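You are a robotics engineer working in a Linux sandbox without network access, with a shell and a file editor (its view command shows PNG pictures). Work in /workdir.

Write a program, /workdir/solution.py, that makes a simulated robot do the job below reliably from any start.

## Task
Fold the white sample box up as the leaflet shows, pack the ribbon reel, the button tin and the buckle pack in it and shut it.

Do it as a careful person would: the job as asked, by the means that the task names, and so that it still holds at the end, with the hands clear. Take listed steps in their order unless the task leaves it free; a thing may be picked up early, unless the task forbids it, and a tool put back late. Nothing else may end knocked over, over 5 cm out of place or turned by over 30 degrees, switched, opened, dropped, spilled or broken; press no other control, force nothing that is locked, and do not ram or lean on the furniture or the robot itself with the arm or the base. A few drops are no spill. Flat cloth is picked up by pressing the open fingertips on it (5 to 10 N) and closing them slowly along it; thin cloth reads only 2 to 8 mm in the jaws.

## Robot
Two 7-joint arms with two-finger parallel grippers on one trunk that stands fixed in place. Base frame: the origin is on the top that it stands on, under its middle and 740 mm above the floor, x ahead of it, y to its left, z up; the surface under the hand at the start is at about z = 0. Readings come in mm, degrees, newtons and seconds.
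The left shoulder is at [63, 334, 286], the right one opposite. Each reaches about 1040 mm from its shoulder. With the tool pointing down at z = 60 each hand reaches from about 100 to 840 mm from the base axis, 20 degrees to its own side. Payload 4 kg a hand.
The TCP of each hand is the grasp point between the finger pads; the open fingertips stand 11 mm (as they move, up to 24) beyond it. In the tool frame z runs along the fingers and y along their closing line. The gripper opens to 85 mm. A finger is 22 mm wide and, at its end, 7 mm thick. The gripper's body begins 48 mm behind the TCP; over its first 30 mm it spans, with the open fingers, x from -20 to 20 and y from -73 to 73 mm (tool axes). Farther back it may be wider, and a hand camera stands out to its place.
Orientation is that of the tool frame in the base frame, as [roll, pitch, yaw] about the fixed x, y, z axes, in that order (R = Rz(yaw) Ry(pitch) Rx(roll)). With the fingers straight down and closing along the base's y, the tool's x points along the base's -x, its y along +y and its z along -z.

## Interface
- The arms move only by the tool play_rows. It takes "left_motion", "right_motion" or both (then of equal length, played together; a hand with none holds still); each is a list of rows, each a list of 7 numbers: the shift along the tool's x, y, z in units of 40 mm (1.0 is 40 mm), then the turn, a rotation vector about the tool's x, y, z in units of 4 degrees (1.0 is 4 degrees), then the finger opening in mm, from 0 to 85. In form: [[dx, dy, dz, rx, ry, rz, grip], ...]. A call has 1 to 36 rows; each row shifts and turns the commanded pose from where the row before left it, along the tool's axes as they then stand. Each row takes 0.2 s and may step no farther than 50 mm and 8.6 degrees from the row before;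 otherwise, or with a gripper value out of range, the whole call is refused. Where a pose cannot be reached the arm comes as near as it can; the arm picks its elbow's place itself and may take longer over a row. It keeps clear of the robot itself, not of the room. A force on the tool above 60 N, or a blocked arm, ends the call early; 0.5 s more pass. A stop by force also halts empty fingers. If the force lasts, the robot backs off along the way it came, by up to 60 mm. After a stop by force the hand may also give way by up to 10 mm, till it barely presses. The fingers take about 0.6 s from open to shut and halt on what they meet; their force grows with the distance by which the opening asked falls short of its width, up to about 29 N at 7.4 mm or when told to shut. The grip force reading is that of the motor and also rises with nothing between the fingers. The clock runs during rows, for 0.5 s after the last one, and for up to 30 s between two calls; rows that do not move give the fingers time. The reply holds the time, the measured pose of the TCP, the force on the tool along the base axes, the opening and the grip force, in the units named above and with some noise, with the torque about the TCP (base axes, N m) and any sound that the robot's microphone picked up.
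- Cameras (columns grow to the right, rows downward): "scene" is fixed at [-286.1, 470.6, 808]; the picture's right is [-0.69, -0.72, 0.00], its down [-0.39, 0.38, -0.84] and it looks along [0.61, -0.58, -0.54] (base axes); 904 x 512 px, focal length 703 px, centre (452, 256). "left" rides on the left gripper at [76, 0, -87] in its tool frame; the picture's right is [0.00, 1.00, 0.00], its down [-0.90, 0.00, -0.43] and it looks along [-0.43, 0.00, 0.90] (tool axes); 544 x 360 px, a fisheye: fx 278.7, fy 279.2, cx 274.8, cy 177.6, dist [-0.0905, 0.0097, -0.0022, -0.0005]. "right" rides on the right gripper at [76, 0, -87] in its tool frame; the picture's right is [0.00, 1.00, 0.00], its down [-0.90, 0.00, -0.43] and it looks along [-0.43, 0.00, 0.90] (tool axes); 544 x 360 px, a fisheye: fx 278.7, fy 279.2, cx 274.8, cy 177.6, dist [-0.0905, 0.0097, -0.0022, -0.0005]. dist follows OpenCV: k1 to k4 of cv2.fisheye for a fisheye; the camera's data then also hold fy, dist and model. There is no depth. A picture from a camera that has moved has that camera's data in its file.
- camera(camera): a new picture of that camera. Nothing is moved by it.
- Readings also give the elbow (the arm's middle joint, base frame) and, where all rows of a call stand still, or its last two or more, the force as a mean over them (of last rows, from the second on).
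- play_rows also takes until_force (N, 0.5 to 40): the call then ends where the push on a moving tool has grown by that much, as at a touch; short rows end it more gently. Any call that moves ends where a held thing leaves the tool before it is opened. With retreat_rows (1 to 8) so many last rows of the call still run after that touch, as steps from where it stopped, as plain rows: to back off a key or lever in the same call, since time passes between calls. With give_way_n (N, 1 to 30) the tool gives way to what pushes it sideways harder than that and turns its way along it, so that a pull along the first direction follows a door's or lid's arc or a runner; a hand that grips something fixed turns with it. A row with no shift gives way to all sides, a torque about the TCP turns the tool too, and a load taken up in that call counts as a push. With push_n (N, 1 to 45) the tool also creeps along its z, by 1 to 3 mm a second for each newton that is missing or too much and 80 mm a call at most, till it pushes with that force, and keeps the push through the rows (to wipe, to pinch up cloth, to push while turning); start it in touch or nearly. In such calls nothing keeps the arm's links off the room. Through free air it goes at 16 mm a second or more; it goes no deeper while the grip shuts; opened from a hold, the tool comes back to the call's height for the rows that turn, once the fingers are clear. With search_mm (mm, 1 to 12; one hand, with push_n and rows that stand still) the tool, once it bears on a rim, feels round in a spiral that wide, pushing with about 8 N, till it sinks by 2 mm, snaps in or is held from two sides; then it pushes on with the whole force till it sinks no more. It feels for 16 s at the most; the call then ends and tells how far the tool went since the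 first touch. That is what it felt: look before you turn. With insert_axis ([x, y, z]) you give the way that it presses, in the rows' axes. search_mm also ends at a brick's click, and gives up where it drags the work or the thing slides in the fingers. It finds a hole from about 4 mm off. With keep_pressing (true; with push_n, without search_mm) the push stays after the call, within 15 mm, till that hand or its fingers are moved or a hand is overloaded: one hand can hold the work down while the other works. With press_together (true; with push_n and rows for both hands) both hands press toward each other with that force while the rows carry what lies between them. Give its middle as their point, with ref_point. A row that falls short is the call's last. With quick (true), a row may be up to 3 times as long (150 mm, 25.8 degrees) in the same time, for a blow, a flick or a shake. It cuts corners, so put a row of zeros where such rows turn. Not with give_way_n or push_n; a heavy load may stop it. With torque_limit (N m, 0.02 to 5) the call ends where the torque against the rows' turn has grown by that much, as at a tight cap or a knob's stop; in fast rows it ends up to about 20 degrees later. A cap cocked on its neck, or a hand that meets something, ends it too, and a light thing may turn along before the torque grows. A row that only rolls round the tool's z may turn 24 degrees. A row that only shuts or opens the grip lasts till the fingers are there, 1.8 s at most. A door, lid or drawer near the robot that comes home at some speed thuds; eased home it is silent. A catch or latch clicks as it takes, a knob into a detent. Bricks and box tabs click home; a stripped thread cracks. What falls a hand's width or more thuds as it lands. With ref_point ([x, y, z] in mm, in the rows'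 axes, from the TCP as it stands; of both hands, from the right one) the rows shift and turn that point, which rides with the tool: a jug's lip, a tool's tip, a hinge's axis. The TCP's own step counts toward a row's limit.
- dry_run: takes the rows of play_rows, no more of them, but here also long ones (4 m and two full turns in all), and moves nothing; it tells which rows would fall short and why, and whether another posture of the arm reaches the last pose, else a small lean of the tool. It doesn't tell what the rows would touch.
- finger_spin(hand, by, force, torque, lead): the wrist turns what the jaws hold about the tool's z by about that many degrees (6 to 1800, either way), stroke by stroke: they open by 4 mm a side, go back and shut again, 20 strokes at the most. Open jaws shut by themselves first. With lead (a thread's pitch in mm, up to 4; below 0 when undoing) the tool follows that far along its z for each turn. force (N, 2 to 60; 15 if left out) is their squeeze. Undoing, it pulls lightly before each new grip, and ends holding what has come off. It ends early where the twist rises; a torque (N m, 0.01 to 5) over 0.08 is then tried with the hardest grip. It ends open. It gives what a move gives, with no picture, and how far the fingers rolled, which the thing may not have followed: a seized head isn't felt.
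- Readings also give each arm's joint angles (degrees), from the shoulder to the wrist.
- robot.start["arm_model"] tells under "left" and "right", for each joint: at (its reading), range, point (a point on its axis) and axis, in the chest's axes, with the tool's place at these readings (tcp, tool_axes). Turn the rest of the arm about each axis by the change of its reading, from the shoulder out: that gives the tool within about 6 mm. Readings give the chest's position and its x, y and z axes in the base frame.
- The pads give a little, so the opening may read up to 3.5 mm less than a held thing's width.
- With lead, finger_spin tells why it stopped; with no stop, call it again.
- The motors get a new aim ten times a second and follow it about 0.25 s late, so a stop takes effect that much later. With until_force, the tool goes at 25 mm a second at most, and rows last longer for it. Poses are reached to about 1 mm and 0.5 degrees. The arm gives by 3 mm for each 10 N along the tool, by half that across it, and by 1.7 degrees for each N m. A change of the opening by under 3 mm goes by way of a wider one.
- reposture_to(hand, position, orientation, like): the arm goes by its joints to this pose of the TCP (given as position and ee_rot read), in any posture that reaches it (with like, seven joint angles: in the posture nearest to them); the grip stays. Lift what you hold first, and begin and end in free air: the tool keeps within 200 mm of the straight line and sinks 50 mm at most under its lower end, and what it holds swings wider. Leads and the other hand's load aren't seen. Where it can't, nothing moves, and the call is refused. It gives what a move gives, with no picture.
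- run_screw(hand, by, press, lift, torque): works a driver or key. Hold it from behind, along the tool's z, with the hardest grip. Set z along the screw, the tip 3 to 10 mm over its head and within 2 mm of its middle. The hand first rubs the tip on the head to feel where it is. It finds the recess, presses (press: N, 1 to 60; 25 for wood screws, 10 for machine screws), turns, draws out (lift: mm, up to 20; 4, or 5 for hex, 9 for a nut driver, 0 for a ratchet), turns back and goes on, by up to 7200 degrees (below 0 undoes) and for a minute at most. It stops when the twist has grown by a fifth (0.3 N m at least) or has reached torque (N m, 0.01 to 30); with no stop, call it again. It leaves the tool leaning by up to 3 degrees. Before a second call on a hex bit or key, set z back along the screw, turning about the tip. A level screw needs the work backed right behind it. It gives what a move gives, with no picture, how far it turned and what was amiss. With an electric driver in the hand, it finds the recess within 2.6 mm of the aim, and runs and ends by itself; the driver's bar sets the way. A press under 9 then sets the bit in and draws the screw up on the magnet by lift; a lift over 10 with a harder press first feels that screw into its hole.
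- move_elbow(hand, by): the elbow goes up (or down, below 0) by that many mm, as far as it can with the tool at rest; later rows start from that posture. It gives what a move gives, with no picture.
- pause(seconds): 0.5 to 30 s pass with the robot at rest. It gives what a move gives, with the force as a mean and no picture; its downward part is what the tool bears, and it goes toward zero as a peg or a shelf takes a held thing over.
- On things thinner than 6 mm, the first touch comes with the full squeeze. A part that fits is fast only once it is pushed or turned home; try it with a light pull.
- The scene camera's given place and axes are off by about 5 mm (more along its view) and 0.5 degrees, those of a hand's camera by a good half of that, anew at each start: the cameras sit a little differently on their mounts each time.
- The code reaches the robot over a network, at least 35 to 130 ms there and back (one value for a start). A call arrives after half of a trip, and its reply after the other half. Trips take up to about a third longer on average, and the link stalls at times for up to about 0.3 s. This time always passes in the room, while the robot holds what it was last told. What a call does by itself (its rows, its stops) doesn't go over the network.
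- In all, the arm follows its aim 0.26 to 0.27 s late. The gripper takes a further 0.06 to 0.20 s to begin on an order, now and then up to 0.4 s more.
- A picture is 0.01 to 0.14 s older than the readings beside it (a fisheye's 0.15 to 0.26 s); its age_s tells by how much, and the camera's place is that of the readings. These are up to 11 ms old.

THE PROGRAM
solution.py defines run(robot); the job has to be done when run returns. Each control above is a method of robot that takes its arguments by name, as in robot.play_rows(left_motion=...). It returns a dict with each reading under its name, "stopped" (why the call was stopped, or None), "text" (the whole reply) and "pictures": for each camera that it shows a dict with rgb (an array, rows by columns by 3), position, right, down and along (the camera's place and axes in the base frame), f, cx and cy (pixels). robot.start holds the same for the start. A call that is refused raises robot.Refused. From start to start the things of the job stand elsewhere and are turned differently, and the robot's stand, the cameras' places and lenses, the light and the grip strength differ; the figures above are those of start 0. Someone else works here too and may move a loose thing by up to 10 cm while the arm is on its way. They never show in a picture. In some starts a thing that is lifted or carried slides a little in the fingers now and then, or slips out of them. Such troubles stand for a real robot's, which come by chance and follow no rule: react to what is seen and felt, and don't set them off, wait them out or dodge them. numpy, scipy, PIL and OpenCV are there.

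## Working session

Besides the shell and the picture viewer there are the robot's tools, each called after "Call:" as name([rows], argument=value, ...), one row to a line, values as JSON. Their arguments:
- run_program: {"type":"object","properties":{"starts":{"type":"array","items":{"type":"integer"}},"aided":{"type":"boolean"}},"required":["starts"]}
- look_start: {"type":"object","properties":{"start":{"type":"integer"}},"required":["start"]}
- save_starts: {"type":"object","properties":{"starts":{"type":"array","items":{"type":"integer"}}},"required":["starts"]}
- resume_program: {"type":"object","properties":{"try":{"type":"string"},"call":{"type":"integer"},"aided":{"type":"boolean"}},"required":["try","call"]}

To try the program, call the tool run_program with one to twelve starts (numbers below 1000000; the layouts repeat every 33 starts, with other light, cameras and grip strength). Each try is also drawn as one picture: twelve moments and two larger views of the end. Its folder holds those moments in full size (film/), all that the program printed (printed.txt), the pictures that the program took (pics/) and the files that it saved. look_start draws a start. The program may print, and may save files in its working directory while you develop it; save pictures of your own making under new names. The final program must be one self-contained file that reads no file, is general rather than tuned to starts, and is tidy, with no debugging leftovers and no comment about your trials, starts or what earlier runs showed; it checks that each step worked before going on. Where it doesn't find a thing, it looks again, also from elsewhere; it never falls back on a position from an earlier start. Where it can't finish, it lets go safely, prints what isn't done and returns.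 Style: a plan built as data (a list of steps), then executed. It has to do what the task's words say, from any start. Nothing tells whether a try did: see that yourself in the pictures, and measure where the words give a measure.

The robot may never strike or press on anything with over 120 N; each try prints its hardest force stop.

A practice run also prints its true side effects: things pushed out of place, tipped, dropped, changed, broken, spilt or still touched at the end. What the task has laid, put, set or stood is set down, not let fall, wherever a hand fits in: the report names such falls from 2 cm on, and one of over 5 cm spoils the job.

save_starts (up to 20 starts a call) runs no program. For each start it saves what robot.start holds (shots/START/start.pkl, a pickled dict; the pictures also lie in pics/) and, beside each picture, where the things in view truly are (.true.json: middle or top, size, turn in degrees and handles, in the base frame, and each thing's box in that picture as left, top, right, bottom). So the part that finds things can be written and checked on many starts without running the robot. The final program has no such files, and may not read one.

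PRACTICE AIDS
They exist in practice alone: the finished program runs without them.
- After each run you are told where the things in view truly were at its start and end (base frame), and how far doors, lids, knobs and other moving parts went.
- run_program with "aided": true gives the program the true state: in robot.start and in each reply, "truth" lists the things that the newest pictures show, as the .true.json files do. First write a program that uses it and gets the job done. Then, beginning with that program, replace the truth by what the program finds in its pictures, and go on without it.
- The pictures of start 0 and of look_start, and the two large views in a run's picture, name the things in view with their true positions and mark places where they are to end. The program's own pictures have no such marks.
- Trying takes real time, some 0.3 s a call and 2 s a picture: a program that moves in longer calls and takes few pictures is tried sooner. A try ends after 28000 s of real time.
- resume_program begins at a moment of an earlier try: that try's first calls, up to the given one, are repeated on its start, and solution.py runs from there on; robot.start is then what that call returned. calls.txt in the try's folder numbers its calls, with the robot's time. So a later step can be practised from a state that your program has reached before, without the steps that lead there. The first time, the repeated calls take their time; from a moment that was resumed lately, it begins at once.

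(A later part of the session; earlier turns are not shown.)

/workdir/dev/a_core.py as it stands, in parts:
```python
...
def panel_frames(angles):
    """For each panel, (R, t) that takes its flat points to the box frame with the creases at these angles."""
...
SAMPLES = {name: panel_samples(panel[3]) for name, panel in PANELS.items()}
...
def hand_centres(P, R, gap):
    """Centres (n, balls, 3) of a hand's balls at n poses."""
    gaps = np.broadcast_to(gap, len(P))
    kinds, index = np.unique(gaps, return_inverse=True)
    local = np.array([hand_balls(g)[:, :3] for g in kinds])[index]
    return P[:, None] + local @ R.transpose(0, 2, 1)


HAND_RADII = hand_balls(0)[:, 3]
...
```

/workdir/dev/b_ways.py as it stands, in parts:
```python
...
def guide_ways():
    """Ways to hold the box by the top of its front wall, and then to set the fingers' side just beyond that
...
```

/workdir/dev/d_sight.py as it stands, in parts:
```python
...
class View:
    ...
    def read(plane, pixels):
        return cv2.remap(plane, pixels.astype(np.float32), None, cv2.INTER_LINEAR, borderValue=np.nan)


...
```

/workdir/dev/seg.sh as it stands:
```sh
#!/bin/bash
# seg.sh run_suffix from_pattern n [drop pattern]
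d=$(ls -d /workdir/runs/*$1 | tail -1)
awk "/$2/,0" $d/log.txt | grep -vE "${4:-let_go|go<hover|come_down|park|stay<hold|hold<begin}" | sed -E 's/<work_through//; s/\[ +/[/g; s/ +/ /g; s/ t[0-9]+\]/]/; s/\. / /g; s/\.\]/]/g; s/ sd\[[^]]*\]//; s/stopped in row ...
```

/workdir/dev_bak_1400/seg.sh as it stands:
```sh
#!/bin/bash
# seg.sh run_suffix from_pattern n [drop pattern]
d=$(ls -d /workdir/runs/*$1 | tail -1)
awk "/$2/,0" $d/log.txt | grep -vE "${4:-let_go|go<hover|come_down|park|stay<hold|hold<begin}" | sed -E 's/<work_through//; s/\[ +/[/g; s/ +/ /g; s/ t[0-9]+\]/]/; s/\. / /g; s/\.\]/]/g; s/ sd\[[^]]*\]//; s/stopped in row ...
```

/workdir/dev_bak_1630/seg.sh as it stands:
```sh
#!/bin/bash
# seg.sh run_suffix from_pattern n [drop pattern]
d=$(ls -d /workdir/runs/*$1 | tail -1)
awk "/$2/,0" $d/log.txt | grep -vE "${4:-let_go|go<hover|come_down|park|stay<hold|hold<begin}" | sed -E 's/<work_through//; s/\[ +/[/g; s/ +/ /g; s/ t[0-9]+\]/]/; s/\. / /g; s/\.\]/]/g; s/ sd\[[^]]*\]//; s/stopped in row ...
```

Call:
run_program(starts=[37,44,51,64,54,47,88,40], aided=true)

```text
start 37: the program ran to its end; ended at 772 s after 552 calls; force stops 0; side effects: none; picture: runs/079_start37/film.png
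truly, at the start (base frame, mm): white sample box middle [331.0, 439.0, 2.0], turned 144.0 degrees; ribbon reel middle [553.0, 717.0, 19.0], turned -131.0 degrees; white sample box inside top [330.0, 438.0, 3.0], turned 144.0 degrees; button tin middle [618.0, 661.0, 18.0], turned -131.0 degrees; buckle pack middle [692.0, 597.0, 18.0], turned -131.0 degrees; sample box leaflet middle [545.0, 176.0, 133.0], turned -145.0 degrees; white sample box left lid wing middle [290.0, 193.0, 2.0], turned to 0.0 degrees (shut 90.0, open 0.0); white sample box left back ear middle [364.0, 277.0, 2.0], turned to 0.0 degrees (shut 90.0, open 0.0); white sample box wall top middle [415.0, 553.0, 2.0], turned to -0.0 degrees (shut 90.0, open 0.0); white sample box inner wall middle [431.0, 576.0, 2.0], turned to -0.0 degrees (shut 90.0, open 0.0); white sample box front wall middle [398.0, 530.0, 2.0], turned to -0.0 degrees (shut 90.0, open 0.0); white sample box lid flap middle [141.0, 179.0, 2.0], turned to 0.0 degrees (shut 90.0, open 0.0); white sample box left front ear middle [496.0, 458.0, 2.0], turned to -0.0 degrees (shut 90.0, open 0.0); white sample box lid middle [202.0, 262.0, 2.0], turned to 0.0 degrees (shut 90.0, open 0.0); white sample box right front ear middle [299.0, 602.0, 2.0], turned to -0.0 degrees (shut 90.0, open 0.0); white sample box left side middle [430.0, 367.0, 2.0], turned to 0.0 degrees (shut 90.0, open 0.0)
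truly, at the end (base frame, mm): white sample box back wall middle [313.0, 358.0, 27.0], turned to 89.7 degrees (shut 90.0, open 0.0); white sample box lid middle [271.0, 289.0, 49.0], turned to 92.6 degrees (shut 90.0, open 0.0); white sample box left side middle [185.0, 334.0, 27.0], turned to 89.5 degrees (shut 90.0, open 0.0); white sample box right lid wing middle [347.0, 240.0, 29.0], turned to 94.8 degrees (shut 90.0, open 0.0); white sample box right side middle [351.0, 234.0, 27.0], turned to 89.5 degrees (shut 90.0, open 0.0); white sample box wall top middle [225.0, 213.0, 52.0], turned to 91.4 degrees (shut 90.0, open 0.0); white sample box lid flap middle [229.0, 219.0, 25.0], turned to 87.5 degrees (shut 90.0, open 0.0); white sample box inner wall middle [227.0, 216.0, 27.0], turned to 87.8 degrees (shut 90.0, open 0.0); white sample box front wall middle [223.0, 210.0, 27.0], turned to 89.4 degrees (shut 90.0, open 0.0); sample box leaflet middle [545.0, 176.0, 133.0], turned -145.0 degrees
truly, parts that move: white sample box left lid wing turns from 90 (shut) to 0 (open) degrees: 0 at the start, 0 to 167.3 on the way, 97.5 at the end; white sample box left back ear turns from 90 (shut) to 0 (open) degrees: 0 at the start, -71.9 to 147.6 on the way, 89.6 at the end; white sample box wall top turns from 90 (shut) to 0 (open) degrees: -0 at the start, -0 to 96.9 on the way, 91.4 at the end; white sample box inner wall turns from 90 (shut) to 0 (open) degrees: -0 at the start, -0 to 108.6 on the way, 87.8 at the end; white sample box front wall turns from 90 (shut) to 0 (open) degrees: -0 at the start, -0 to 90.8 on the way, 89.4 at the end; white sample box lid flap turns from 90 (shut) to 0 (open) degrees: 0 at the start, 0 to 113.2 on the way, 87.5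 at the end; white sample box left front ear turns from 90 (shut) to 0 (open) degrees: -0 at the start, -71.9 to 145.2 on the way, 89.6 at the end; white sample box lid turns from 90 (shut) to 0 (open) degrees: 0 at the start, -0.5 to 92.6 on the way, 92.6 at the end
The box is folded, packed and shut.
calls 552 t772 cpu53 slides 2 maxerr 2.6 short 0; 449:btp:the button tin slipped from the fingers

start 44: the program ran to its end; ended at 835 s after 602 calls; force stops 0; side effects: none; picture: runs/079_start44/film.png
truly, at the start (base frame, mm): white sample box middle [168.0, 135.0, 2.0], turned 9.0 degrees; ribbon reel middle [266.0, -120.0, 19.0], turned 114.0 degrees; white sample box inside top [168.0, 137.0, 3.0], turned 9.0 degrees; button tin middle [188.0, -155.0, 18.0], turned 114.0 degrees; buckle pack middle [99.0, -195.0, 18.0], turned 114.0 degrees; white sample box right side middle [289.0, 154.0, 2.0], turned to 0.0 degrees (shut 90.0, open 0.0); white sample box right front ear middle [306.0, 43.0, 2.0], turned to -0.0 degrees (shut 90.0, open 0.0); white sample box right back ear middle [272.0, 264.0, 2.0], turned to 0.0 degrees (shut 90.0, open 0.0); white sample box front wall middle [185.0, 24.0, 2.0], turned to -0.0 degrees (shut 90.0, open 0.0); white sample box wall top middle [190.0, -4.0, 2.0], turned to -0.0 degrees (shut 90.0, open 0.0); trimmings board middle [179.0, -159.0, 5.0], turned 114.0 degrees; white sample box inner wall middle [194.0, -32.0, 2.0], turned to -0.0 degrees (shut 90.0, open 0.0); white sample box right lid wing middle [245.0, 372.0, 2.0], turned to 0.0 degrees (shut 90.0, open 0.0); white sample box back wall middle [151.0, 246.0, 2.0], turned to -0.0 degrees (shut 90.0, open 0.0)
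truly, at the end (base frame, mm): white sample box middle [246.0, 102.0, 2.0], turned 3.0 degrees; white sample box right lid wing middle [335.0, 109.0, 29.0], turned to 98.1 degrees (shut 90.0, open 0.0); white sample box right side middle [342.0, 107.0, 27.0], turned to 89.5 degrees (shut 90.0, open 0.0); white sample box wall top middle [250.0, 18.0, 53.0], turned to 89.6 degrees (shut 90.0, open 0.0); white sample box lid middle [246.0, 107.0, 49.0], turned to 92.4 degrees (shut 90.0, open 0.0); white sample box left side middle [149.0, 97.0, 27.0], turned to 89.5 degrees (shut 90.0, open 0.0); white sample box left lid wing middle [156.0, 100.0, 29.0], turned to 96.5 degrees (shut 90.0, open 0.0); white sample box front wall middle [250.0, 15.0, 27.0], turned to 89.4 degrees (shut 90.0, open 0.0); white sample box inner wall middle [250.0, 22.0, 27.0], turned to 89.6 degrees (shut 90.0, open 0.0); white sample box back wall middle [241.0, 188.0, 27.0], turned to 89.9 degrees (shut 90.0, open 0.0); trimmings board middle [179.0, -159.0, 5.0], turned 114.0 degrees; sample box leaflet middle [-237.0, 120.0, 133.0], turned 105.0 degrees
truly, parts that move: white sample box right side turns from 90 (shut) to 0 (open) degrees: 0 at the start, 0 to 160.5 on the way, 89.5 at the end; white sample box right front ear turns from 90 (shut) to 0 (open) degrees: -0 at the start, -77.1 to 145.3 on the way, 89.6 at the end; white sample box right back ear turns from 90 (shut) to 0 (open) degrees: 0 at the start, -77.1 to 147.4 on the way, 89.6 at the end; white sample box front wall turns from 90 (shut) to 0 (open) degrees: -0 at the start, -0 to 90.6 on the way, 89.4 at the end; white sample box wall top turns from 90 (shut) to 0 (open) degrees: -0 at the start, -0 to 97.6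 on the way, 89.6 at the end; white sample box inner wall turns from 90 (shut) to 0 (open) degrees: -0 at the start, -0 to 108.4 on the way, 89.6 at the end; white sample box right lid wing turns from 90 (shut) to 0 (open) degrees: 0 at the start, 0 to 168.2 on the way, 98.1 at the end; white sample box back wall turns from 90 (shut) to 0 (open) degrees: -0 at the start, -1.1 to 90.5 on the way, 89.9 at the end
The box is folded, packed and shut.
calls 602 t835 cpu63 slides 5 maxerr 3.2 short 0

start 51: the program ran to its end; ended at 473 s after 290 calls; force stops 0; side effects: none; picture: runs/079_start51/film.png
truly, at the start (base frame, mm): white sample box middle [198.0, -115.0, 2.0], turned -179.0 degrees; ribbon reel middle [88.0, 169.0, 19.0], turned -100.0 degrees; white sample box inside top [198.0, -116.0, 3.0], turned -179.0 degrees; button tin middle [172.0, 155.0, 18.0], turned -100.0 degrees; buckle pack middle [268.0, 138.0, 18.0], turned -100.0 degrees; sample box leaflet middle [472.0, -141.0, 133.0], turned -97.0 degrees; teal t-shirt middle [527.0, 304.0, 36.0]; white sample box left side middle [321.0, -112.0, 2.0], turned to 0.0 degrees (shut 90.0, open 0.0); sample basket middle [520.0, 300.0, 30.0], turned -90.0 degrees; white sample box left front ear middle [318.0, 0.0, 2.0], turned to -0.0 degrees (shut 90.0, open 0.0); white sample box left back ear middle [323.0, -224.0, 2.0], turned to 0.0 degrees (shut 90.0, open 0.0); white sample box left lid wing middle [315.0, -335.0, 2.0], turned to 0.0 degrees (shut 90.0, open 0.0); white sample box front wall middle [196.0, -2.0, 2.0], turned to -0.0 degrees (shut 90.0, open 0.0); white sample box back wall middle [201.0, -227.0, 2.0], turned to -0.0 degrees (shut 90.0, open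 0.0); white sample box wall top middle [195.0, 26.0, 2.0], turned to -0.0 degrees (shut 90.0, open 0.0); white sample box inner wall middle [195.0, 55.0, 2.0], turned to -0.0 degrees (shut 90.0, open 0.0)
truly, at the end (base frame, mm): white sample box middle [154.0, -116.0, 2.0], turned 122.0 degrees; ribbon reel middle [88.0, 169.0, 19.0], turned -100.0 degrees; white sample box inside top [153.0, -117.0, 3.0], turned 122.0 degrees; button tin middle [172.0, 155.0, 18.0], turned -100.0 degrees; buckle pack middle [268.0, 138.0, 18.0], turned -100.0 degrees; sample box leaflet middle [472.0, -141.0, 133.0], turned -97.0 degrees; white sample box left front ear middle [263.0, -127.0, 27.0], turned to 84.2 degrees (shut 90.0, open 0.0); white sample box left side middle [206.0, -197.0, 27.0], turned to 89.9 degrees (shut 90.0, open 0.0); white sample box front wall middle [250.0, -56.0, 2.0], turned to 0.0 degrees (shut 90.0, open 0.0); white sample box wall top middle [274.0, -41.0, 2.0], turned to 0.8 degrees (shut 90.0, open 0.0); white sample box inner wall middle [298.0, -26.0, 2.0], turned to -0.0 degrees (shut 90.0, open 0.0); white sample box right front ear middle [192.0, -11.0, 29.0], turned to 82.5 degrees (shut 90.0, open 0.0); white sample box left back ear middle [127.0, -269.0, 27.0], turned to -41.3 degrees (shut 90.0, open 0.0); white sample box right side middle [102.0, -33.0, 27.0], turned to 87.0 degrees (shut 90.0, open 0.0); white sample box right back ear middle [45.0, -103.0, 28.0], turned to 84.3 degrees (shut 90.0, open 0.0); white sample box back wall middle [59.0, -175.0, 2.0], turned to 0.1 degrees (shut 90.0, open 0.0)
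truly, parts that move: white sample box left side turns from 90 (shut) to 0 (open) degrees: 0 at the start, 0 to 160.5 on the way, 89.9 at the end; white sample box left front ear turns from 90 (shut) to 0 (open) degrees: -0 at the start, -76.9 to 148.7 on the way, 84.2 at the end; white sample box left back ear turns from 90 (shut) to 0 (open) degrees: 0 at the start, -76.8 to 0.1 on the way, -41.3 at the end; white sample box left lid wing turns from 90 (shut) to 0 (open) degrees: 0 at the start, 0 to 0.1 on the way, 0.1 at the end; white sample box front wall turns from 90 (shut) to 0 (open) degrees: -0 at the start, -0 to 0.1 on the way, 0 at the end; white sample box back wall turns from 90 (shut) to 0 (open) degrees: -0 at the start, -0.2 to 0.4 on the way, 0.1 at the end; white sample box wall top turns from 90 (shut) to 0 (open) degrees: -0 at the start, -0 to 0.9 on the way, 0.8 at the end; white sample box inner wall turns from 90 (shut) to 0 (open) degrees: -0 at the start, -0 to -0 on the way, -0 at the end
Stopped: the hands can't get at the box.  Not done: tuck in: left back ear, curl: front, lock: front, fold: left wing, fold: right wing, fold: flap, swing up: back, pack: ribbon reel, pack: button tin, pack: buckle pack, shut: lid.
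calls 290 t473 cpu88 slides 3 maxerr 1.2 short 0; 247:rfet:the hands can't get at the box; 258:rfet:the hands can't get at the box; 265:rfet:the hands can't get at the box; 272:rfet:the hands can't get at the box; 279:rfet:the hands can't get at the box; 286:rfet:the hands can't get at the box

start 64: the program ran to its end; ended at 313 s after 147 calls; force stops 0; side effects: none; picture: runs/079_start64/film.png
truly, at the start (base frame, mm): white sample box middle [111.0, 131.0, 2.0], turned 128.0 degrees; ribbon reel middle [461.0, 431.0, 19.0], turned 110.0 degrees; white sample box inside top [110.0, 130.0, 3.0], turned 128.0 degrees; button tin middle [381.0, 402.0, 18.0], turned 110.0 degrees; buckle pack middle [289.0, 368.0, 18.0], turned 110.0 degrees; sample box leaflet middle [339.0, -110.0, 133.0], turned -130.0 degrees; white sample box left front ear middle [275.0, 105.0, 2.0], turned to -0.0 degrees (shut 90.0, open 0.0); trimmings board middle [372.0, 398.0, 5.0], turned 110.0 degrees; white sample box left side middle [187.0, 35.0, 2.0], turned to 0.0 degrees (shut 90.0, open 0.0); white sample box wall top middle [222.0, 219.0, 2.0], turned to -0.0 degrees (shut 90.0, open 0.0); white sample box inner wall middle [244.0, 236.0, 2.0], turned to -0.0 degrees (shut 90.0, open 0.0); white sample box front wall middle [199.0, 201.0, 2.0], turned to -0.0 degrees (shut 90.0, open 0.0); white sample box left back ear middle [99.0, -34.0, 2.0], turned to 0.0 degrees (shut 90.0, open 0.0); teal t-shirt middle [659.0, 195.0, 36.0]; sample basket middle [651.0, 198.0, 30.0], turned -135.0 degrees; white sample box back wall middle [23.0, 61.0, 2.0], turned to -0.0 degrees (shut 90.0, open 0.0)
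truly, at the end (base frame, mm): white sample box middle [34.0, 136.0, 2.0], turned 99.0 degrees; ribbon reel middle [461.0, 431.0, 19.0], turned 110.0 degrees; white sample box inside top [32.0, 136.0, 3.0], turned 99.0 degrees; button tin middle [381.0, 402.0, 18.0], turned 110.0 degrees; buckle pack middle [289.0, 368.0, 18.0], turned 110.0 degrees; white sample box inner wall middle [201.0, 164.0, 2.0], turned to 0.0 degrees (shut 90.0, open 0.0); white sample box wall top middle [173.0, 159.0, 2.0], turned to 0.0 degrees (shut 90.0, open 0.0); sample box leaflet middle [339.0, -110.0, 133.0], turned -130.0 degrees; white sample box front wall middle [145.0, 154.0, 2.0], turned to 0.2 degrees (shut 90.0, open 0.0); white sample box left front ear middle [165.0, 34.0, 2.0], turned to 0.3 degrees (shut 90.0, open 0.0); white sample box right front ear middle [121.0, 266.0, 27.0], turned to -36.6 degrees (shut 90.0, open 0.0); white sample box left side middle [54.0, 16.0, 2.0], turned to 0.1 degrees (shut 90.0, open 0.0); white sample box right side middle [18.0, 232.0, 27.0], turned to 89.6 degrees (shut 90.0, open 0.0); trimmings board middle [372.0, 398.0, 5.0], turned 110.0 degrees; white sample box left back ear middle [-57.0, -2.0, 2.0], turned to 0.1 degrees (shut 90.0, open 0.0)
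truly, parts that move: white sample box left front ear turns from 90 (shut) to 0 (open) degrees: -0 at the start, -0 to 0.3 on the way, 0.3 at the end; white sample box left side turns from 90 (shut) to 0 (open) degrees: 0 at the start, 0 to 0.1 on the way, 0.1 at the end; white sample box wall top turns from 90 (shut) to 0 (open) degrees: -0 at the start, -0 to -0 on the way, 0 at the end; white sample box inner wall turns from 90 (shut) to 0 (open) degrees: -0 at the start, -0 to -0 on the way, 0 at the end; white sample box front wall turns from 90 (shut) to 0 (open) degrees: -0 at the start, -0 to 0.2 on the way, 0.2 at the end; white sample box left back ear turns from 90 (shut) to 0 (open) degrees: 0 at the start, 0 to 0.1 on the way, 0.1 at the end; white sample box back wall turns from 90 (shut) to 0 (open) degrees: -0 at the start, -0.1 to 0.1 on the way, -0.1 at the end; white sample box right side turns from 90 (shut) to 0 (open) degrees: 0 at the start, 0 to 158.8 on the way, 89.6 at the end
Stopped: there is no free path for the left hand.  Not done: fold: left side, tuck in: left front ear, tuck in: left back ear, tuck in: right front ear, tuck in: right back ear, curl: front, lock: front, fold: left wing, fold: right wing, fold: flap, swing up: back, pack: ribbon reel, pack: button tin, pack: buckle pack, shut: lid.
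calls 147 t313 cpu141 slides 7 maxerr 2.0 short 0; 100:slide:there is no free path for the left hand; 111:slide:there is no free path for the left hand; 119:slide:there is no free path for the left hand; 127:slide:there is no free path for the left hand; 135:slide:there is no free path for the left hand; 143:slide:there is no free path for the left hand

start 54: the program ran to its end; ended at 723 s after 511 calls; force stops 0; side effects: none; picture: runs/079_start54/film.png
truly, at the start (base frame, mm): white sample box middle [439.0, -273.0, 2.0], turned 64.0 degrees; ribbon reel middle [765.0, -409.0, 19.0], turned 139.0 degrees; white sample box inside top [438.0, -272.0, 3.0], turned 64.0 degrees; button tin middle [709.0, -473.0, 18.0], turned 139.0 degrees; buckle pack middle [646.0, -548.0, 18.0], turned 139.0 degrees; sample box leaflet middle [265.0, -572.0, 133.0], turned 117.0 degrees; white sample box left side middle [387.0, -383.0, 2.0], turned to 0.0 degrees (shut 90.0, open 0.0); white sample box right side middle [492.0, -163.0, 2.0], turned to 0.0 degrees (shut 90.0, open 0.0); white sample box left front ear middle [488.0, -432.0, 2.0], turned to -0.0 degrees (shut 90.0, open 0.0); white sample box right back ear middle [391.0, -115.0, 2.0], turned to 0.0 degrees (shut 90.0, open 0.0); white sample box right front ear middle [593.0, -212.0, 2.0], turned to -0.0 degrees (shut 90.0, open 0.0); white sample box left back ear middle [286.0, -335.0, 2.0], turned to 0.0 degrees (shut 90.0, open 0.0); white sample box front wall middle [541.0, -322.0, 2.0], turned to -0.0 degrees (shut 90.0, open 0.0); white sample box wall top middle [567.0, -334.0, 2.0], turned to -0.0 degrees (shut 90.0, open 0.0); white sample box right lid wing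 middle [287.0, -76.0, 2.0], turned to 0.0 degrees (shut 90.0, open 0.0); white sample box inner wall middle [592.0, -346.0, 2.0], turned to -0.0 degrees (shut 90.0, open 0.0)
truly, at the end (base frame, mm): white sample box middle [402.0, -129.0, 2.0], turned -139.0 degrees; white sample box wall top middle [347.0, -66.0, 53.0], turned to 89.4 degrees (shut 90.0, open 0.0); white sample box back wall middle [460.0, -195.0, 27.0], turned to 88.1 degrees (shut 90.0, open 0.0); white sample box front wall middle [345.0, -64.0, 27.0], turned to 89.4 degrees (shut 90.0, open 0.0); white sample box inner wall middle [350.0, -69.0, 28.0], turned to 89.8 degrees (shut 90.0, open 0.0); white sample box lid middle [407.0, -134.0, 49.0], turned to 94.2 degrees (shut 90.0, open 0.0); white sample box left side middle [475.0, -65.0, 27.0], turned to 89.6 degrees (shut 90.0, open 0.0)
truly, parts that move: white sample box left side turns from 90 (shut) to 0 (open) degrees: 0 at the start, 0 to 159.5 on the way, 89.6 at the end; white sample box right side turns from 90 (shut) to 0 (open) degrees: 0 at the start, 0 to 159.4 on the way, 89.6 at the end; white sample box left front ear turns from 90 (shut) to 0 (open) degrees: -0 at the start, -73.8 to 146 on the way, 90.8 at the end; white sample box right back ear turns from 90 (shut) to 0 (open) degrees: 0 at the start, -73.3 to 149.7 on the way, 89.5 at the end; white sample box right front ear turns from 90 (shut) to 0 (open) degrees: -0 at the start, -73.4 to 146.3 on the way, 89.6 at the end; white sample box left back ear turns from 90 (shut) to 0 (open) degrees: 0 at the start, -73.8 to 143.7 on the way, 89.5 at the end; white sample box front wall turns from 90 (shut) to 0 (open) degrees: -0 at the start, -0 to 90.5 on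 the way, 89.4 at the end; white sample box wall top turns from 90 (shut) to 0 (open) degrees: -0 at the start, -0 to 96.9 on the way, 89.4 at the end
The box is folded, packed and shut.
calls 511 t723 cpu85 slides 1 maxerr 2.1 short 0

start 47: the program ran to its end; ended at 677 s after 310 calls; force stops 0; side effects: none; picture: runs/079_start47/film.png
truly, at the start (base frame, mm): white sample box middle [40.0, -162.0, 2.0], turned 5.0 degrees; ribbon reel middle [202.0, -506.0, 19.0], turned 158.0 degrees; white sample box inside top [40.0, -161.0, 3.0], turned 5.0 degrees; button tin middle [170.0, -585.0, 18.0], turned 158.0 degrees; buckle pack middle [133.0, -676.0, 18.0], turned 158.0 degrees; trimmings board middle [166.0, -594.0, 5.0], turned 158.0 degrees; white sample box right back ear middle [152.0, -40.0, 2.0], turned to 0.0 degrees (shut 90.0, open 0.0); white sample box right side middle [162.0, -152.0, 2.0], turned to 0.0 degrees (shut 90.0, open 0.0); white sample box right front ear middle [172.0, -264.0, 2.0], turned to -0.0 degrees (shut 90.0, open 0.0); white sample box right lid wing middle [132.0, 69.0, 2.0], turned to 0.0 degrees (shut 90.0, open 0.0); teal t-shirt middle [-278.0, -654.0, 36.0]; sample basket middle [-270.0, -650.0, 30.0], turned 90.0 degrees
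truly, at the end (base frame, mm): white sample box middle [201.0, 216.0, 2.0], turned -9.0 degrees; ribbon reel middle [202.0, -506.0, 19.0], turned 158.0 degrees; button tin middle [170.0, -585.0, 18.0], turned 158.0 degrees; buckle pack middle [133.0, -676.0, 18.0], turned 158.0 degrees; checked neckerchief middle [-292.0, 369.0, 21.0]; white sample box right front ear middle [255.0, 121.0, 27.0], turned to 84.6 degrees (shut 90.0, open 0.0); white sample box left side middle [105.0, 230.0, 27.0], turned to 90.0 degrees (shut 90.0, open 0.0); white sample box left front ear middle [121.0, 139.0, 27.0], turned to 82.2 degrees (shut 90.0, open 0.0); white sample box inner wall middle [175.0, 48.0, 2.0], turned to -0.0 degrees (shut 90.0, open 0.0); white sample box wall top middle [180.0, 76.0, 2.0], turned to 0.0 degrees (shut 90.0, open 0.0); white sample box front wall middle [184.0, 105.0, 2.0], turned to 0.1 degrees (shut 90.0, open 0.0); white sample box right side middle [296.0, 201.0, 27.0], turned to 89.6 degrees (shut 90.0, open 0.0); sample box leaflet middle [-246.0, -221.0, 133.0], turned 94.0 degrees
truly, parts that move: white sample box right back ear turns from 90 (shut) to 0 (open) degrees: 0 at the start, -75.5 to 144.9 on the way, 81.8 at the end; white sample box right side turns from 90 (shut) to 0 (open) degrees: 0 at the start, 0 to 160.1 on the way, 89.6 at the end; white sample box right front ear turns from 90 (shut) to 0 (open) degrees: -0 at the start, -75.5 to 150.3 on the way, 84.6 at the end; white sample box right lid wing turns from 90 (shut) to 0 (open) degrees: 0 at the start, 0 to 0 on the way, 0 at the end; white sample box inner wall turns from 90 (shut) to 0 (open) degrees: -0 at the start, -0 to -0 on the way, -0 at the end; white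 sample box wall top turns from 90 (shut) to 0 (open) degrees: -0 at the start, -0 to -0 on the way, 0 at the end; white sample box front wall turns from 90 (shut) to 0 (open) degrees: -0 at the start, -0 to 0.1 on the way, 0.1 at the end; white sample box back wall turns from 90 (shut) to 0 (open) degrees: -0 at the start, -0 to 0.5 on the way, -0 at the end
Stopped: there is no free path for the left hand.  Not done: curl: front, lock: front, fold: left wing, fold: right wing, fold: flap, swing up: back, pack: ribbon reel, pack: button tin, pack: buckle pack, shut: lid.
calls 310 t677 cpu336 slides 3 maxerr 2.4 short 1; 266:frontc:there is no free path for the left hand; 275:frontc:there is no free path for the left hand; 283:frontc:there is no free path for the left hand; 291:frontc:there is no free path for the left hand; 299:frontc:there is no free path for the left hand; 306:frontc:there is no free path for the left hand

start 88: the program ran to its end; ended at 1026 s after 656 calls; force stops 0; side effects: none; picture: runs/079_start88/film.png
truly, at the start (base frame, mm): white sample box middle [120.0, 161.0, 2.0], turned 177.0 degrees; ribbon reel middle [213.0, 630.0, 19.0], turned -165.0 degrees; white sample box inside top [120.0, 160.0, 3.0], turned 177.0 degrees; button tin middle [235.0, 548.0, 18.0], turned -165.0 degrees; buckle pack middle [261.0, 453.0, 18.0], turned -165.0 degrees; sample box leaflet middle [502.0, 124.0, 133.0], turned -110.0 degrees; teal t-shirt middle [527.0, 604.0, 36.0]; sample basket middle [520.0, 600.0, 30.0], turned -90.0 degrees; white sample box left back ear middle [235.0, 42.0, 2.0], turned to 0.0 degrees (shut 90.0, open 0.0); white sample box left side middle [242.0, 154.0, 2.0], turned to 0.0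 degrees (shut 90.0, open 0.0); white sample box left lid wing middle [218.0, -68.0, 2.0], turned to 0.0 degrees (shut 90.0, open 0.0); trimmings board middle [238.0, 538.0, 5.0], turned -165.0 degrees; white sample box left front ear middle [249.0, 266.0, 2.0], turned to -0.0 degrees (shut 90.0, open 0.0); white sample box back wall middle [113.0, 49.0, 2.0], turned to -0.0 degrees (shut 90.0, open 0.0); white sample box lid middle [107.0, -58.0, 2.0], turned to 0.0 degrees (shut 90.0, open 0.0); white sample box lid flap middle [100.0, -160.0, 2.0], turned to 0.0 degrees (shut 90.0, open 0.0)
truly, at the end (base frame, mm): white sample box wall top middle [307.0, -410.0, 52.0], turned to 91.5 degrees (shut 90.0, open 0.0); white sample box front wall middle [308.0, -413.0, 27.0], turned to 89.4 degrees (shut 90.0, open 0.0); white sample box inner wall middle [306.0, -406.0, 27.0], turned to 87.7 degrees (shut 90.0, open 0.0); white sample box back wall middle [248.0, -249.0, 27.0], turned to 87.9 degrees (shut 90.0, open 0.0); white sample box right lid wing middle [361.0, -296.0, 29.0], turned to 97.4 degrees (shut 90.0, open 0.0); white sample box lid middle [276.0, -325.0, 49.0], turned to 94.4 degrees (shut 90.0, open 0.0); white sample box right side middle [369.0, -298.0, 27.0], turned to 89.6 degrees (shut 90.0, open 0.0); white sample box left side middle [188.0, -364.0, 27.0], turned to 89.9 degrees (shut 90.0, open 0.0); white sample box left back ear middle [186.0, -276.0, 27.0], turned to 89.5 degrees (shut 90.0, open 0.0); sample box leaflet middle [502.0, 124.0, 133.0], turned -110.0 degrees; checked neckerchief middle [542.0, -418.0, 21.0]
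truly, parts that move: white sample box left back ear turns from 90 (shut) to 0 (open) degrees: 0 at the start, -74.7 to 151.2 on the way, 89.5 at the end; white sample box left side turns from 90 (shut) to 0 (open) degrees: 0 at the start, 0 to 159.8 on the way, 89.9 at the end; white sample box left lid wing turns from 90 (shut) to 0 (open) degrees: 0 at the start, 0 to 169.2 on the way, 98.2 at the end; white sample box left front ear turns from 90 (shut) to 0 (open) degrees: -0 at the start, -74.7 to 140.4 on the way, 89.6 at the end; white sample box back wall turns from 90 (shut) to 0 (open) degrees: -0 at the start, -0.9 to 90.5 on the way, 87.9 at the end; white sample box lid turns from 90 (shut) to 0 (open) degrees: 0 at the start, -0.5 to 94.4 on the way, 94.4 at the end; white sample box lid flap turns from 90 (shut) to 0 (open) degrees: 0 at the start, 0 to 115.2 on the way, 85.3 at the end; white sample box front wall turns from 90 (shut) to 0 (open) degrees: -0 at the start, -0 to 90.6 on the way, 89.4 at the end
The box is folded, packed and shut.
calls 656 t1026 cpu204 slides 2 maxerr 3.7 short 0; 86:rsf:there is no free path for the left hand; 103:rsf:there is no free path for the left hand; 121:rsf:there is no free path for the left hand; 523:rrp:the ribbon reel slipped from the fingers

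start 40: the program ran to its end; ended at 721 s after 520 calls; force stops 0; side effects: none; picture: runs/079_start40/film.png
truly, at the start (base frame, mm): white sample box middle [299.0, 420.0, 2.0], turned 130.0 degrees; ribbon reel middle [701.0, 564.0, 19.0], turned 29.0 degrees; white sample box inside top [298.0, 419.0, 3.0], turned 130.0 degrees; button tin middle [659.0, 639.0, 18.0], turned 29.0 degrees; buckle pack middle [612.0, 724.0, 18.0], turned 29.0 degrees; sample box leaflet middle [549.0, 117.0, 133.0], turned -123.0 degrees; white sample box front wall middle [385.0, 492.0, 2.0], turned to -0.0 degrees (shut 90.0, open 0.0); white sample box wall top middle [407.0, 511.0, 2.0], turned to -0.0 degrees (shut 90.0, open 0.0); white sample box inner wall middle [429.0, 529.0, 2.0], turned to -0.0 degrees (shut 90.0, open 0.0); white sample box right front ear middle [306.0, 586.0, 2.0], turned to -0.0 degrees (shut 90.0, open 0.0); white sample box left front ear middle [464.0, 399.0, 2.0], turned to -0.0 degrees (shut 90.0, open 0.0); white sample box right side middle [220.0, 513.0, 2.0], turned to 0.0 degrees (shut 90.0, open 0.0); white sample box left side middle [378.0, 327.0, 2.0], turned to 0.0 degrees (shut 90.0, open 0.0); white sample box left back ear middle [293.0, 255.0, 2.0], turned to 0.0 degrees (shut 90.0, open 0.0); white sample box left lid wing middle [202.0, 191.0, 2.0], turned to 0.0 degrees (shut 90.0, open 0.0); white sample box back wall middle [214.0, 347.0, 2.0], turned to -0.0 degrees (shut 90.0, open 0.0)
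truly, at the end (base frame, mm): white sample box middle [313.0, 180.0, 2.0], turned -10.0 degrees; ribbon reel middle [271.0, 179.0, 13.0], turned -101.0 degrees; white sample box inside top [314.0, 182.0, 3.0], turned -10.0 degrees; button tin middle [356.0, 166.0, 12.0], turned -100.0 degrees; buckle pack middle [323.0, 222.0, 12.0], turned -100.0 degrees; white sample box lid flap middle [353.0, 412.0, 171.0], turned to 52.1 degrees (shut 90.0, open 0.0); white sample box right lid wing middle [430.0, 334.0, 107.0], turned to 98.4 degrees (shut 90.0, open 0.0); white sample box lid middle [344.0, 361.0, 91.0], turned to 12.2 degrees (shut 90.0, open 0.0); sample box leaflet middle [549.0, 117.0, 133.0], turned -123.0 degrees; white sample box left lid wing middle [254.0, 364.0, 107.0], turned to 96.9 degrees (shut 90.0, open 0.0); white sample box wall top middle [299.0, 98.0, 52.0], turned to 93.0 degrees (shut 90.0, open 0.0); white sample box right side middle [408.0, 164.0, 27.0], turned to 89.9 degrees (shut 90.0, open 0.0); white sample box front wall middle [299.0, 94.0, 27.0], turned to 89.5 degrees (shut 90.0, open 0.0); white sample box inner wall middle [300.0, 101.0, 27.0], turned to 86.1 degrees (shut 90.0, open 0.0); white sample box right back ear middle [395.0, 252.0, 27.0], turned to 87.1 degrees (shut 90.0, open 0.0); white sample box back wall middle [331.0, 286.0, 16.0], turned to 35.0 degrees (shut 90.0, open 0.0)
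truly, parts that move: white sample box front wall turns from 90 (shut) to 0 (open) degrees: -0 at the start, -0.1 to 90.7 on the way, 89.5 at the end; white sample box wall top turns from 90 (shut) to 0 (open) degrees: -0 at the start, -0 to 97 on the way, 93 at the end; white sample box inner wall turns from 90 (shut) to 0 (open) degrees: -0 at the start, -1.7 to 108.4 on the way, 86.1 at the end; white sample box right front ear turns from 90 (shut) to 0 (open) degrees: -0 at the start, -73.3 to 144.1 on the way, 89.6 at the end; white sample box left front ear turns from 90 (shut) to 0 (open) degrees: -0 at the start, -73.1 to 148.1 on the way, 89.6 at the end; white sample box right side turns from 90 (shut) to 0 (open) degrees: 0 at the start, 0 to 159.4 on the way, 89.9 at the end; white sample box left side turns from 90 (shut) to 0 (open) degrees: 0 at the start, 0 to 159.3 on the way, 89.7 at the end; white sample box left back ear turns from 90 (shut) to 0 (open) degrees: 0 at the start, -73 to 147.3 on the way, 85.3 at the end
The box is folded, packed and shut.
calls 520 t721 cpu55 slides 2 maxerr 138.0 short 0
```

```bash
cd /workdir; D='let_go|go<hover|come_down|stay<hold|hold<begin|reach<|<reach|raise_el|release'; W=200 dev/seg.sh 079_start40 "== pack: buckle" 80 "$D"
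```

```text
== pack: buckle pack at call 455, box [355.3 294.1 -38.3]
 [456] travel<go L[74.2 230.9 151.1] F[0.7 -0.2 -0.8] g66 | 
 [457] travel<go L[-65.3 499.9 134.3] F[0.4 -0.3 -0.4] g66 | 
 find buckle pack@458 [612 722 30] score 0.78 true [612.0, 724.0, 18.0] yaw 29.0 tilt 0
 [459] move<pick_up L[-62.8 496.7 102.6] F[-0.6 0.1 -0.4] g66 | 
 [462] pick_up<pack L[-63.4 494 32.1] F[-0.1 0.6 0.6] g66 | 
 [463] close<pick_up L[-64 494.4 32.8] F[-0 -0.1 0.3] g42 | 
 [464] pick_up<pack L[-63.8 494.3 106.1] F[-0.2 0.1 0 ] g42 | 
 [465] travel<go L[24.9 268.3 198.3] F[-0.5 -0.7 -0.9] g42 | 
 [466] travel<go L[0.1 40.5 151.8] F[-1.3 -0.4 -0.5] g42 | 
 [467] travel<go L[2 40 129.6] F[0.8 0.5 -0.8] g42 | 
 likeliest {} true {'back': 17, 'lid': -2}
 fit@470 share 0.74 n394 moved[0.3 -0.3 0.1] ERR[-0.4 0.7 -0.2] 
 [471] move<set_down L[1.2 37.7 98 ] F[-0.1 -0.2 -0.4] g42 | 
 [474] touch<set_down L[0.7 42.3 27 ] F[-0 -0.6 1.3] g42 touch | 
 [475] set_gap<set_down L[0.8 42.9 26.9] F[-0.4 -0.2 0.2] g52 | 
 [476] set_down<pack L[0.4 42.5 117.4] F[0.5 0.4 0.1] g52 | 
 find buckle pack@477 [383.3 327.2 52 ] score 0.84 true [384.0, 325.0, 12.0] yaw -128.0 tilt 0
== shut: lid at call 477, box [355.6 293.7 -38.2]
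 [478] travel<park L[-56 69.5 299.5] F[0.1 -0.7 0.5] g52 J[-17 0 -7 108 0 72 38] | 
 [479] travel<go R[54.7 -111.4 176.6] F[0.7 -0.4 0.3] g0 | 
 likeliest {} true {'back': 17, 'lid': -2}
 fit@482 share 0.82 n445 moved[-0.8 0.3 -0.1] ERR[-1.3 1 -0.3] 
 [488] travel<go L[-46.3 334.1 237.4] F[-0.1 0.4 0.6] g0 E19/85 H20 | 
 likeliest {} true {'back': 18, 'lid': -2}
 fit@491 share 0.83 n342 moved[0.1 -0.7 0.2] ERR[-1.2 -0.7 -0.2] 
 [493] move<begin L[-44.1 333.7 147.2] F[-0.3 0.8 0.6] g0 E23/85 H19 | 
 [494] move<shut L[-46.1 114.5 52.9] F[-0.8 2.8 -0.6] g0 E7/83 H19 | lbe=89 back=85 lid=0 rbe=89
 [495] move<shut L[-45.4 73.5 104.7] F[-6.5 13.3 5.8] g0 E12/82 H20 | lbe=95 back=91 lid=36 rbe=96 box[350 292 -35]
 [496] move<shut R[44.5 -140.8 81.1] F[-0.6 0.1 0.7] g0 | lbe=89 back=80 lid=20 flap=51 rbe=89 box[339 259 -28]
 [497] move<shut L[-44.8 61.1 92 ] F[-0.4 1.5 0.9] g0 | lid=22
 [498] move<shut R[43.1 -86.9 85.3] F[-0.4 -0.7 -0.5] g0 | 
 [499] shut L[-44.9 57.5 90.1] F[0.5 0 0.6] g0 | box[337 253 -27]
 [500] shut L[-45.5 57.1 86.9] F[0.3 -0.2 -0.9] g0 | 
 [501] shut L[-44.4 56.8 81.9] F[-0.1 1.7 1.1] g0 | 
 [502] move<shut R[41.8 -141.3 93 ] F[0.4 0.4 0 ] g0 | 
 [503] shut L[-46.2 55.6 79.2] F[0.1 0.6 0.3] g0 | box[336 250 -26]
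 [504] shut L[-44.5 55.3 75.4] F[0.5 0.7 0.6] g0 | 
 [505] pause<shut L[-44.6 55.6 75.3] F[0.1 0.3 0.2] g0 R[41.7 -140.8 93 ] F[0 -0.1 -0 ] g0 | 
 [506] shut L[-44.8 56.7 117 ] F[-0.2 0.6 0.1] g0 | back=78
 [507] move<shut L[-42.5 -28.6 113.4] F[-0 0.5 -0.6] g0 | back=80 box[314 186 -11]
 [508] touch<shut L[-44.8 -30.3 72.8] F[-1 0.3 -0.3] g0 touch | box[314 180 -10]
 [509] shut L[-45.3 -29.9 123 ] F[-0.6 0.4 1.9] g0 | back=77
 [510] travel<park L[-51.9 168.6 301.7] F[0.4 0.6 0.2] g0 | lbe=85 back=35 lid=12 rbe=87
 [512] travel<park R[131.2 -134.7 234.6] F[0.2 -0.3 0 ] g0 | 
 [513] travel<park R[170.4 -132 300.5] F[0 0 0.6] g0 E13/75 | 
 favours 0.80
 likeliest {'back': 88, 'lid': 72} true {'back': 35, 'lid': 12}
 fit@516 share 0.04 n248 moved[-0.8 0.3 0 ] ERR[41.1 113.6 -28.2] back:88/35 lid:72/12 flap:90/52 lw:90/97 rw:90/98
 search moved [7.1 8.9 2.4]
 likeliest {} true {'back': 35, 'lid': 12}
 fit@516 share 0.07 n273 moved[0.7 1.1 0.2] ERR[49.7 123.3 -25.6] back:90/35 lid:90/12 flap:90/52 lw:90/97 rw:90/98
 search moved [6 13.2 5.4]
 likeliest {} true {'back': 35, 'lid': 12}
 fit@516 share 0.09 n307 moved[0.7 2.6 -0.2] ERR[48.6 129.2 -23 ] back:90/35 lid:90/12 flap:90/52 lw:90/97 rw:90/98
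 [519] travel<park L[-55.1 169.8 299 ] F[0.4 0 -0.6] g0 E12/65 | 
 [520] travel<park R[171.1 -132.6 300.3] F[-1 -0.4 -0.7] g0 | 
```

View /workdir/runs/079_start40/film.png

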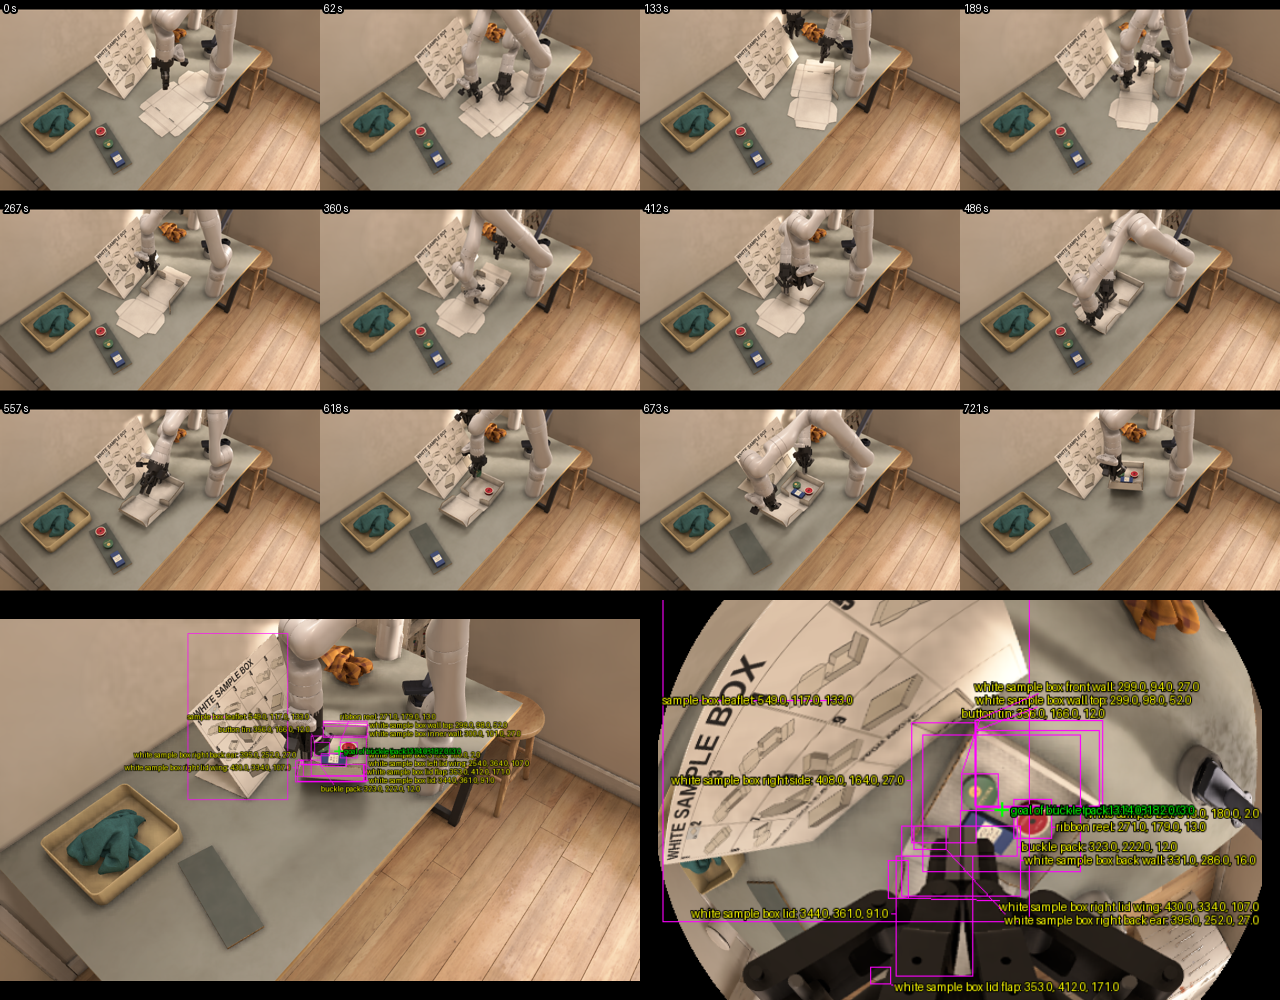

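```bash
cd /workdir; for s in 37 44 54 88; do W=130 dev/seg.sh 079_start$s "== shut" 60 | grep -E "move<shut" | head -5; echo; done; cat > tmp/t21.py <<'E'
exec(open('/workdir/dev/off.py').read())
A=dict.fromkeys(("left side","right side","front","top","inner"),90)|{"left wing":96,"right wing":96}
def part(names,a):
    F=panel_frames(a); return np.vstack([SAMPLES[n]@F[n][0].T+F[n][1] for n in names])
for (x,roll,back,side),w in zip(product((0,-35,35),(0,180),(25,35),(0,-20,20)),guide_ways()):
    if x==-35: continue
    out=[]
    for run in (w.runs['down'][-1:], w.runs['ready']):
        P,R,g=(np.array(c) for c in zip(*run)); C=hand_centres(P,R,g)
        out.append([round((cKDTree(part(["lid","flap","left wing","right wing"],A|dict(back=90,lid=l,flap=66))).query(C)[0]-HAND_RADII).min()) for l in (25,36,45,55)])
    print(x,roll,back,side,'cam y',(w.runs['down'][-1][1]@X).round(2),out, w.runs['guide'][-1][0].round())
E
python3 tmp/t21.py
```

```text
 [526] move<shut L[46.2 113.9 56.4] F[0.5 2.9 -0.5] g0 H21 | lbe=90 top=92 inner=88 lid=3 back=88 rbe=90
 [527] move<shut L[51.2 67.5 102.8] F[0.6 3.2 2.4] g0 H20 | lid=51 back=90 box[271 286 -30]
 [528] move<shut R[-33.2 -143.3 80.2] F[0 -0.1 -0.7] g0 | 
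 [529] move<shut L[51 61.4 93.5] F[0.4 1.8 2 ] g0 | lid=65
 [530] move<shut R[-34 -88.3 82.7] F[-0.7 -1.6 -1.3] g0 | flap=93

 [577] move<shut L[52.5 111.3 60.3] F[-0 5.2 -1 ] g0 E60/121 H20 | rbe=90 back=90 lbe=90 lid=8 tilt3
 [578] move<shut L[54.3 64.4 101 ] F[-0.1 1.4 1.5] g0 E60/122 H19 | lid=55
 [579] move<shut R[-35.6 -139.9 85.9] F[0.2 -0.7 0.4] g0 | 
 [580] move<shut L[56.3 61 93.3] F[-0.4 1 2 ] g0 E61/2 | lid=65
 [581] move<shut R[-35.5 -88.1 82.3] F[-0.2 -2.2 0 ] g0 | lid=64 flap=92

 [486] move<shut R[-46.2 114 52.3] F[1.3 3.2 -1.6] g0 E74/39 H20 | rbe=89 lbe=89 back=86 lid=7
 [487] move<shut R[-44.7 66.8 99.3] F[0.2 1.5 2.9] g0 E72/9 H20 | back=90 lid=55
 [488] move<shut L[42.7 -142 84.2] F[0.5 0.5 0.3] g0 | lid=57
 [489] move<shut R[-43.9 60.8 92.6] F[-0.8 0.9 1.9] g0 | lid=66
 [490] move<shut L[41.5 -87.3 83.5] F[0.3 -2.3 0.3] g0 | lid=64 flap=98

 [632] move<shut L[51.3 110.1 58.2] F[2.4 7.2 -0.4] g0 E70/58 H18 | lbe=90 back=90 lid=2 front=90 rbe=90 tilt3
 [633] move<shut L[52.4 63 103.4] F[-0.3 0.2 2.2] g0 H19 | lid=52 box[279 -330 21]
 [634] move<shut R[-34.9 -136 84.3] F[-0.2 0.1 -0.6] g0 | 
 [635] move<shut L[56.2 60.2 93.4] F[-0.3 -1 2.7] g0 | lid=64
 [636] move<shut R[-36.8 -89.4 84 ] F[-0.5 -1.5 -0.5] g0 | flap=91

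0 0 25 0 cam y [0.  0.9 0.4] [[16, 9, 24, 9], [21, 13, 26, 7]] [ -0. -88.  83.]
0 0 25 -20 cam y [-0.1  0.9  0.4] [[15, 3, 18, 10], [18, 9, 21, 6]] [ -8. -88.  84.]
0 0 25 20 cam y [0.1 0.9 0.4] [[15, 3, 18, 10], [18, 9, 21, 6]] [  8. -88.  84.]
0 0 35 0 cam y [0.  0.8 0.6] [[41, 27, 36, 20], [26, 13, 26, 15]] [ -0. -88.  83.]
0 0 35 -20 cam y [-0.2  0.8  0.5] [[41, 22, 30, 17], [26, 9, 21, 13]] [ -8. -88.  84.]
0 0 35 20 cam y [0.2 0.8 0.5] [[41, 22, 30, 17], [26, 9, 21, 13]] [  8. -88.  84.]
0 180 25 0 cam y [-0.  -0.9 -0.4] [[52, 28, 27, 9], [53, 34, 30, 7]] [ -0. -88.  83.]
0 180 25 -20 cam y [ 0.1 -0.9 -0.4] [[53, 26, 22, 10], [53, 32, 28, 6]] [ -8. -88.  84.]
0 180 25 20 cam y [-0.1 -0.9 -0.4] [[53, 26, 22, 10], [53, 32, 28, 6]] [  8. -88.  84.]
0 180 35 0 cam y [-0.  -0.8 -0.6] [[75, 49, 41, 20], [65, 44, 42, 15]] [ -0. -88.  83.]
0 180 35 -20 cam y [ 0.2 -0.8 -0.5] [[75, 48, 38, 17], [65, 42, 38, 13]] [ -8. -88.  84.]
0 180 35 20 cam y [-0.2 -0.8 -0.5] [[75, 48, 38, 17], [65, 42, 38, 13]] [  8. -88.  84.]
35 0 25 0 cam y [0.  0.9 0.4] [[16, 9, 24, 9], [21, 13, 26, 7]] [ 35. -88.  83.]
35 0 25 -20 cam y [-0.1  0.9  0.4] [[15, 3, 18, 10], [18, 9, 21, 6]] [ 27. -88.  84.]
35 0 25 20 cam y [0.1 0.9 0.4] [[16, 4, 18, 10], [19, 9, 20, 6]] [ 43. -88.  84.]
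35 0 35 0 cam y [0.  0.8 0.6] [[41, 27, 36, 20], [26, 13, 26, 15]] [ 35. -88.  83.]
35 0 35 -20 cam y [-0.2  0.8  0.5] [[41, 22, 30, 17], [26, 9, 21, 13]] [ 27. -88.  84.]
35 0 35 20 cam y [0.2 0.8 0.5] [[41, 23, 30, 17], [26, 9, 20, 13]] [ 43. -88.  84.]
35 180 25 0 cam y [-0.  -0.9 -0.4] [[52, 28, 27, 9], [53, 34, 30, 7]] [ 35. -88.  83.]
35 180 25 -20 cam y [ 0.1 -0.9 -0.4] [[53, 26, 22, 10], [53, 32, 28, 6]] [ 27. -88.  84.]
35 180 25 20 cam y [-0.1 -0.9 -0.4] [[53, 26, 22, 10], [53, 32, 28, 6]] [ 43. -88.  84.]
35 180 35 0 cam y [-0.  -0.8 -0.6] [[75, 49, 41, 20], [65, 44, 42, 15]] [ 35. -88.  83.]
35 180 35 -20 cam y [ 0.2 -0.8 -0.5] [[75, 48, 38, 17], [65, 42, 38, 13]] [ 27. -88.  84.]
35 180 35 20 cam y [-0.2 -0.8 -0.5] [[75, 48, 38, 17], [65, 42, 38, 13]] [ 43. -88.  84.]
```

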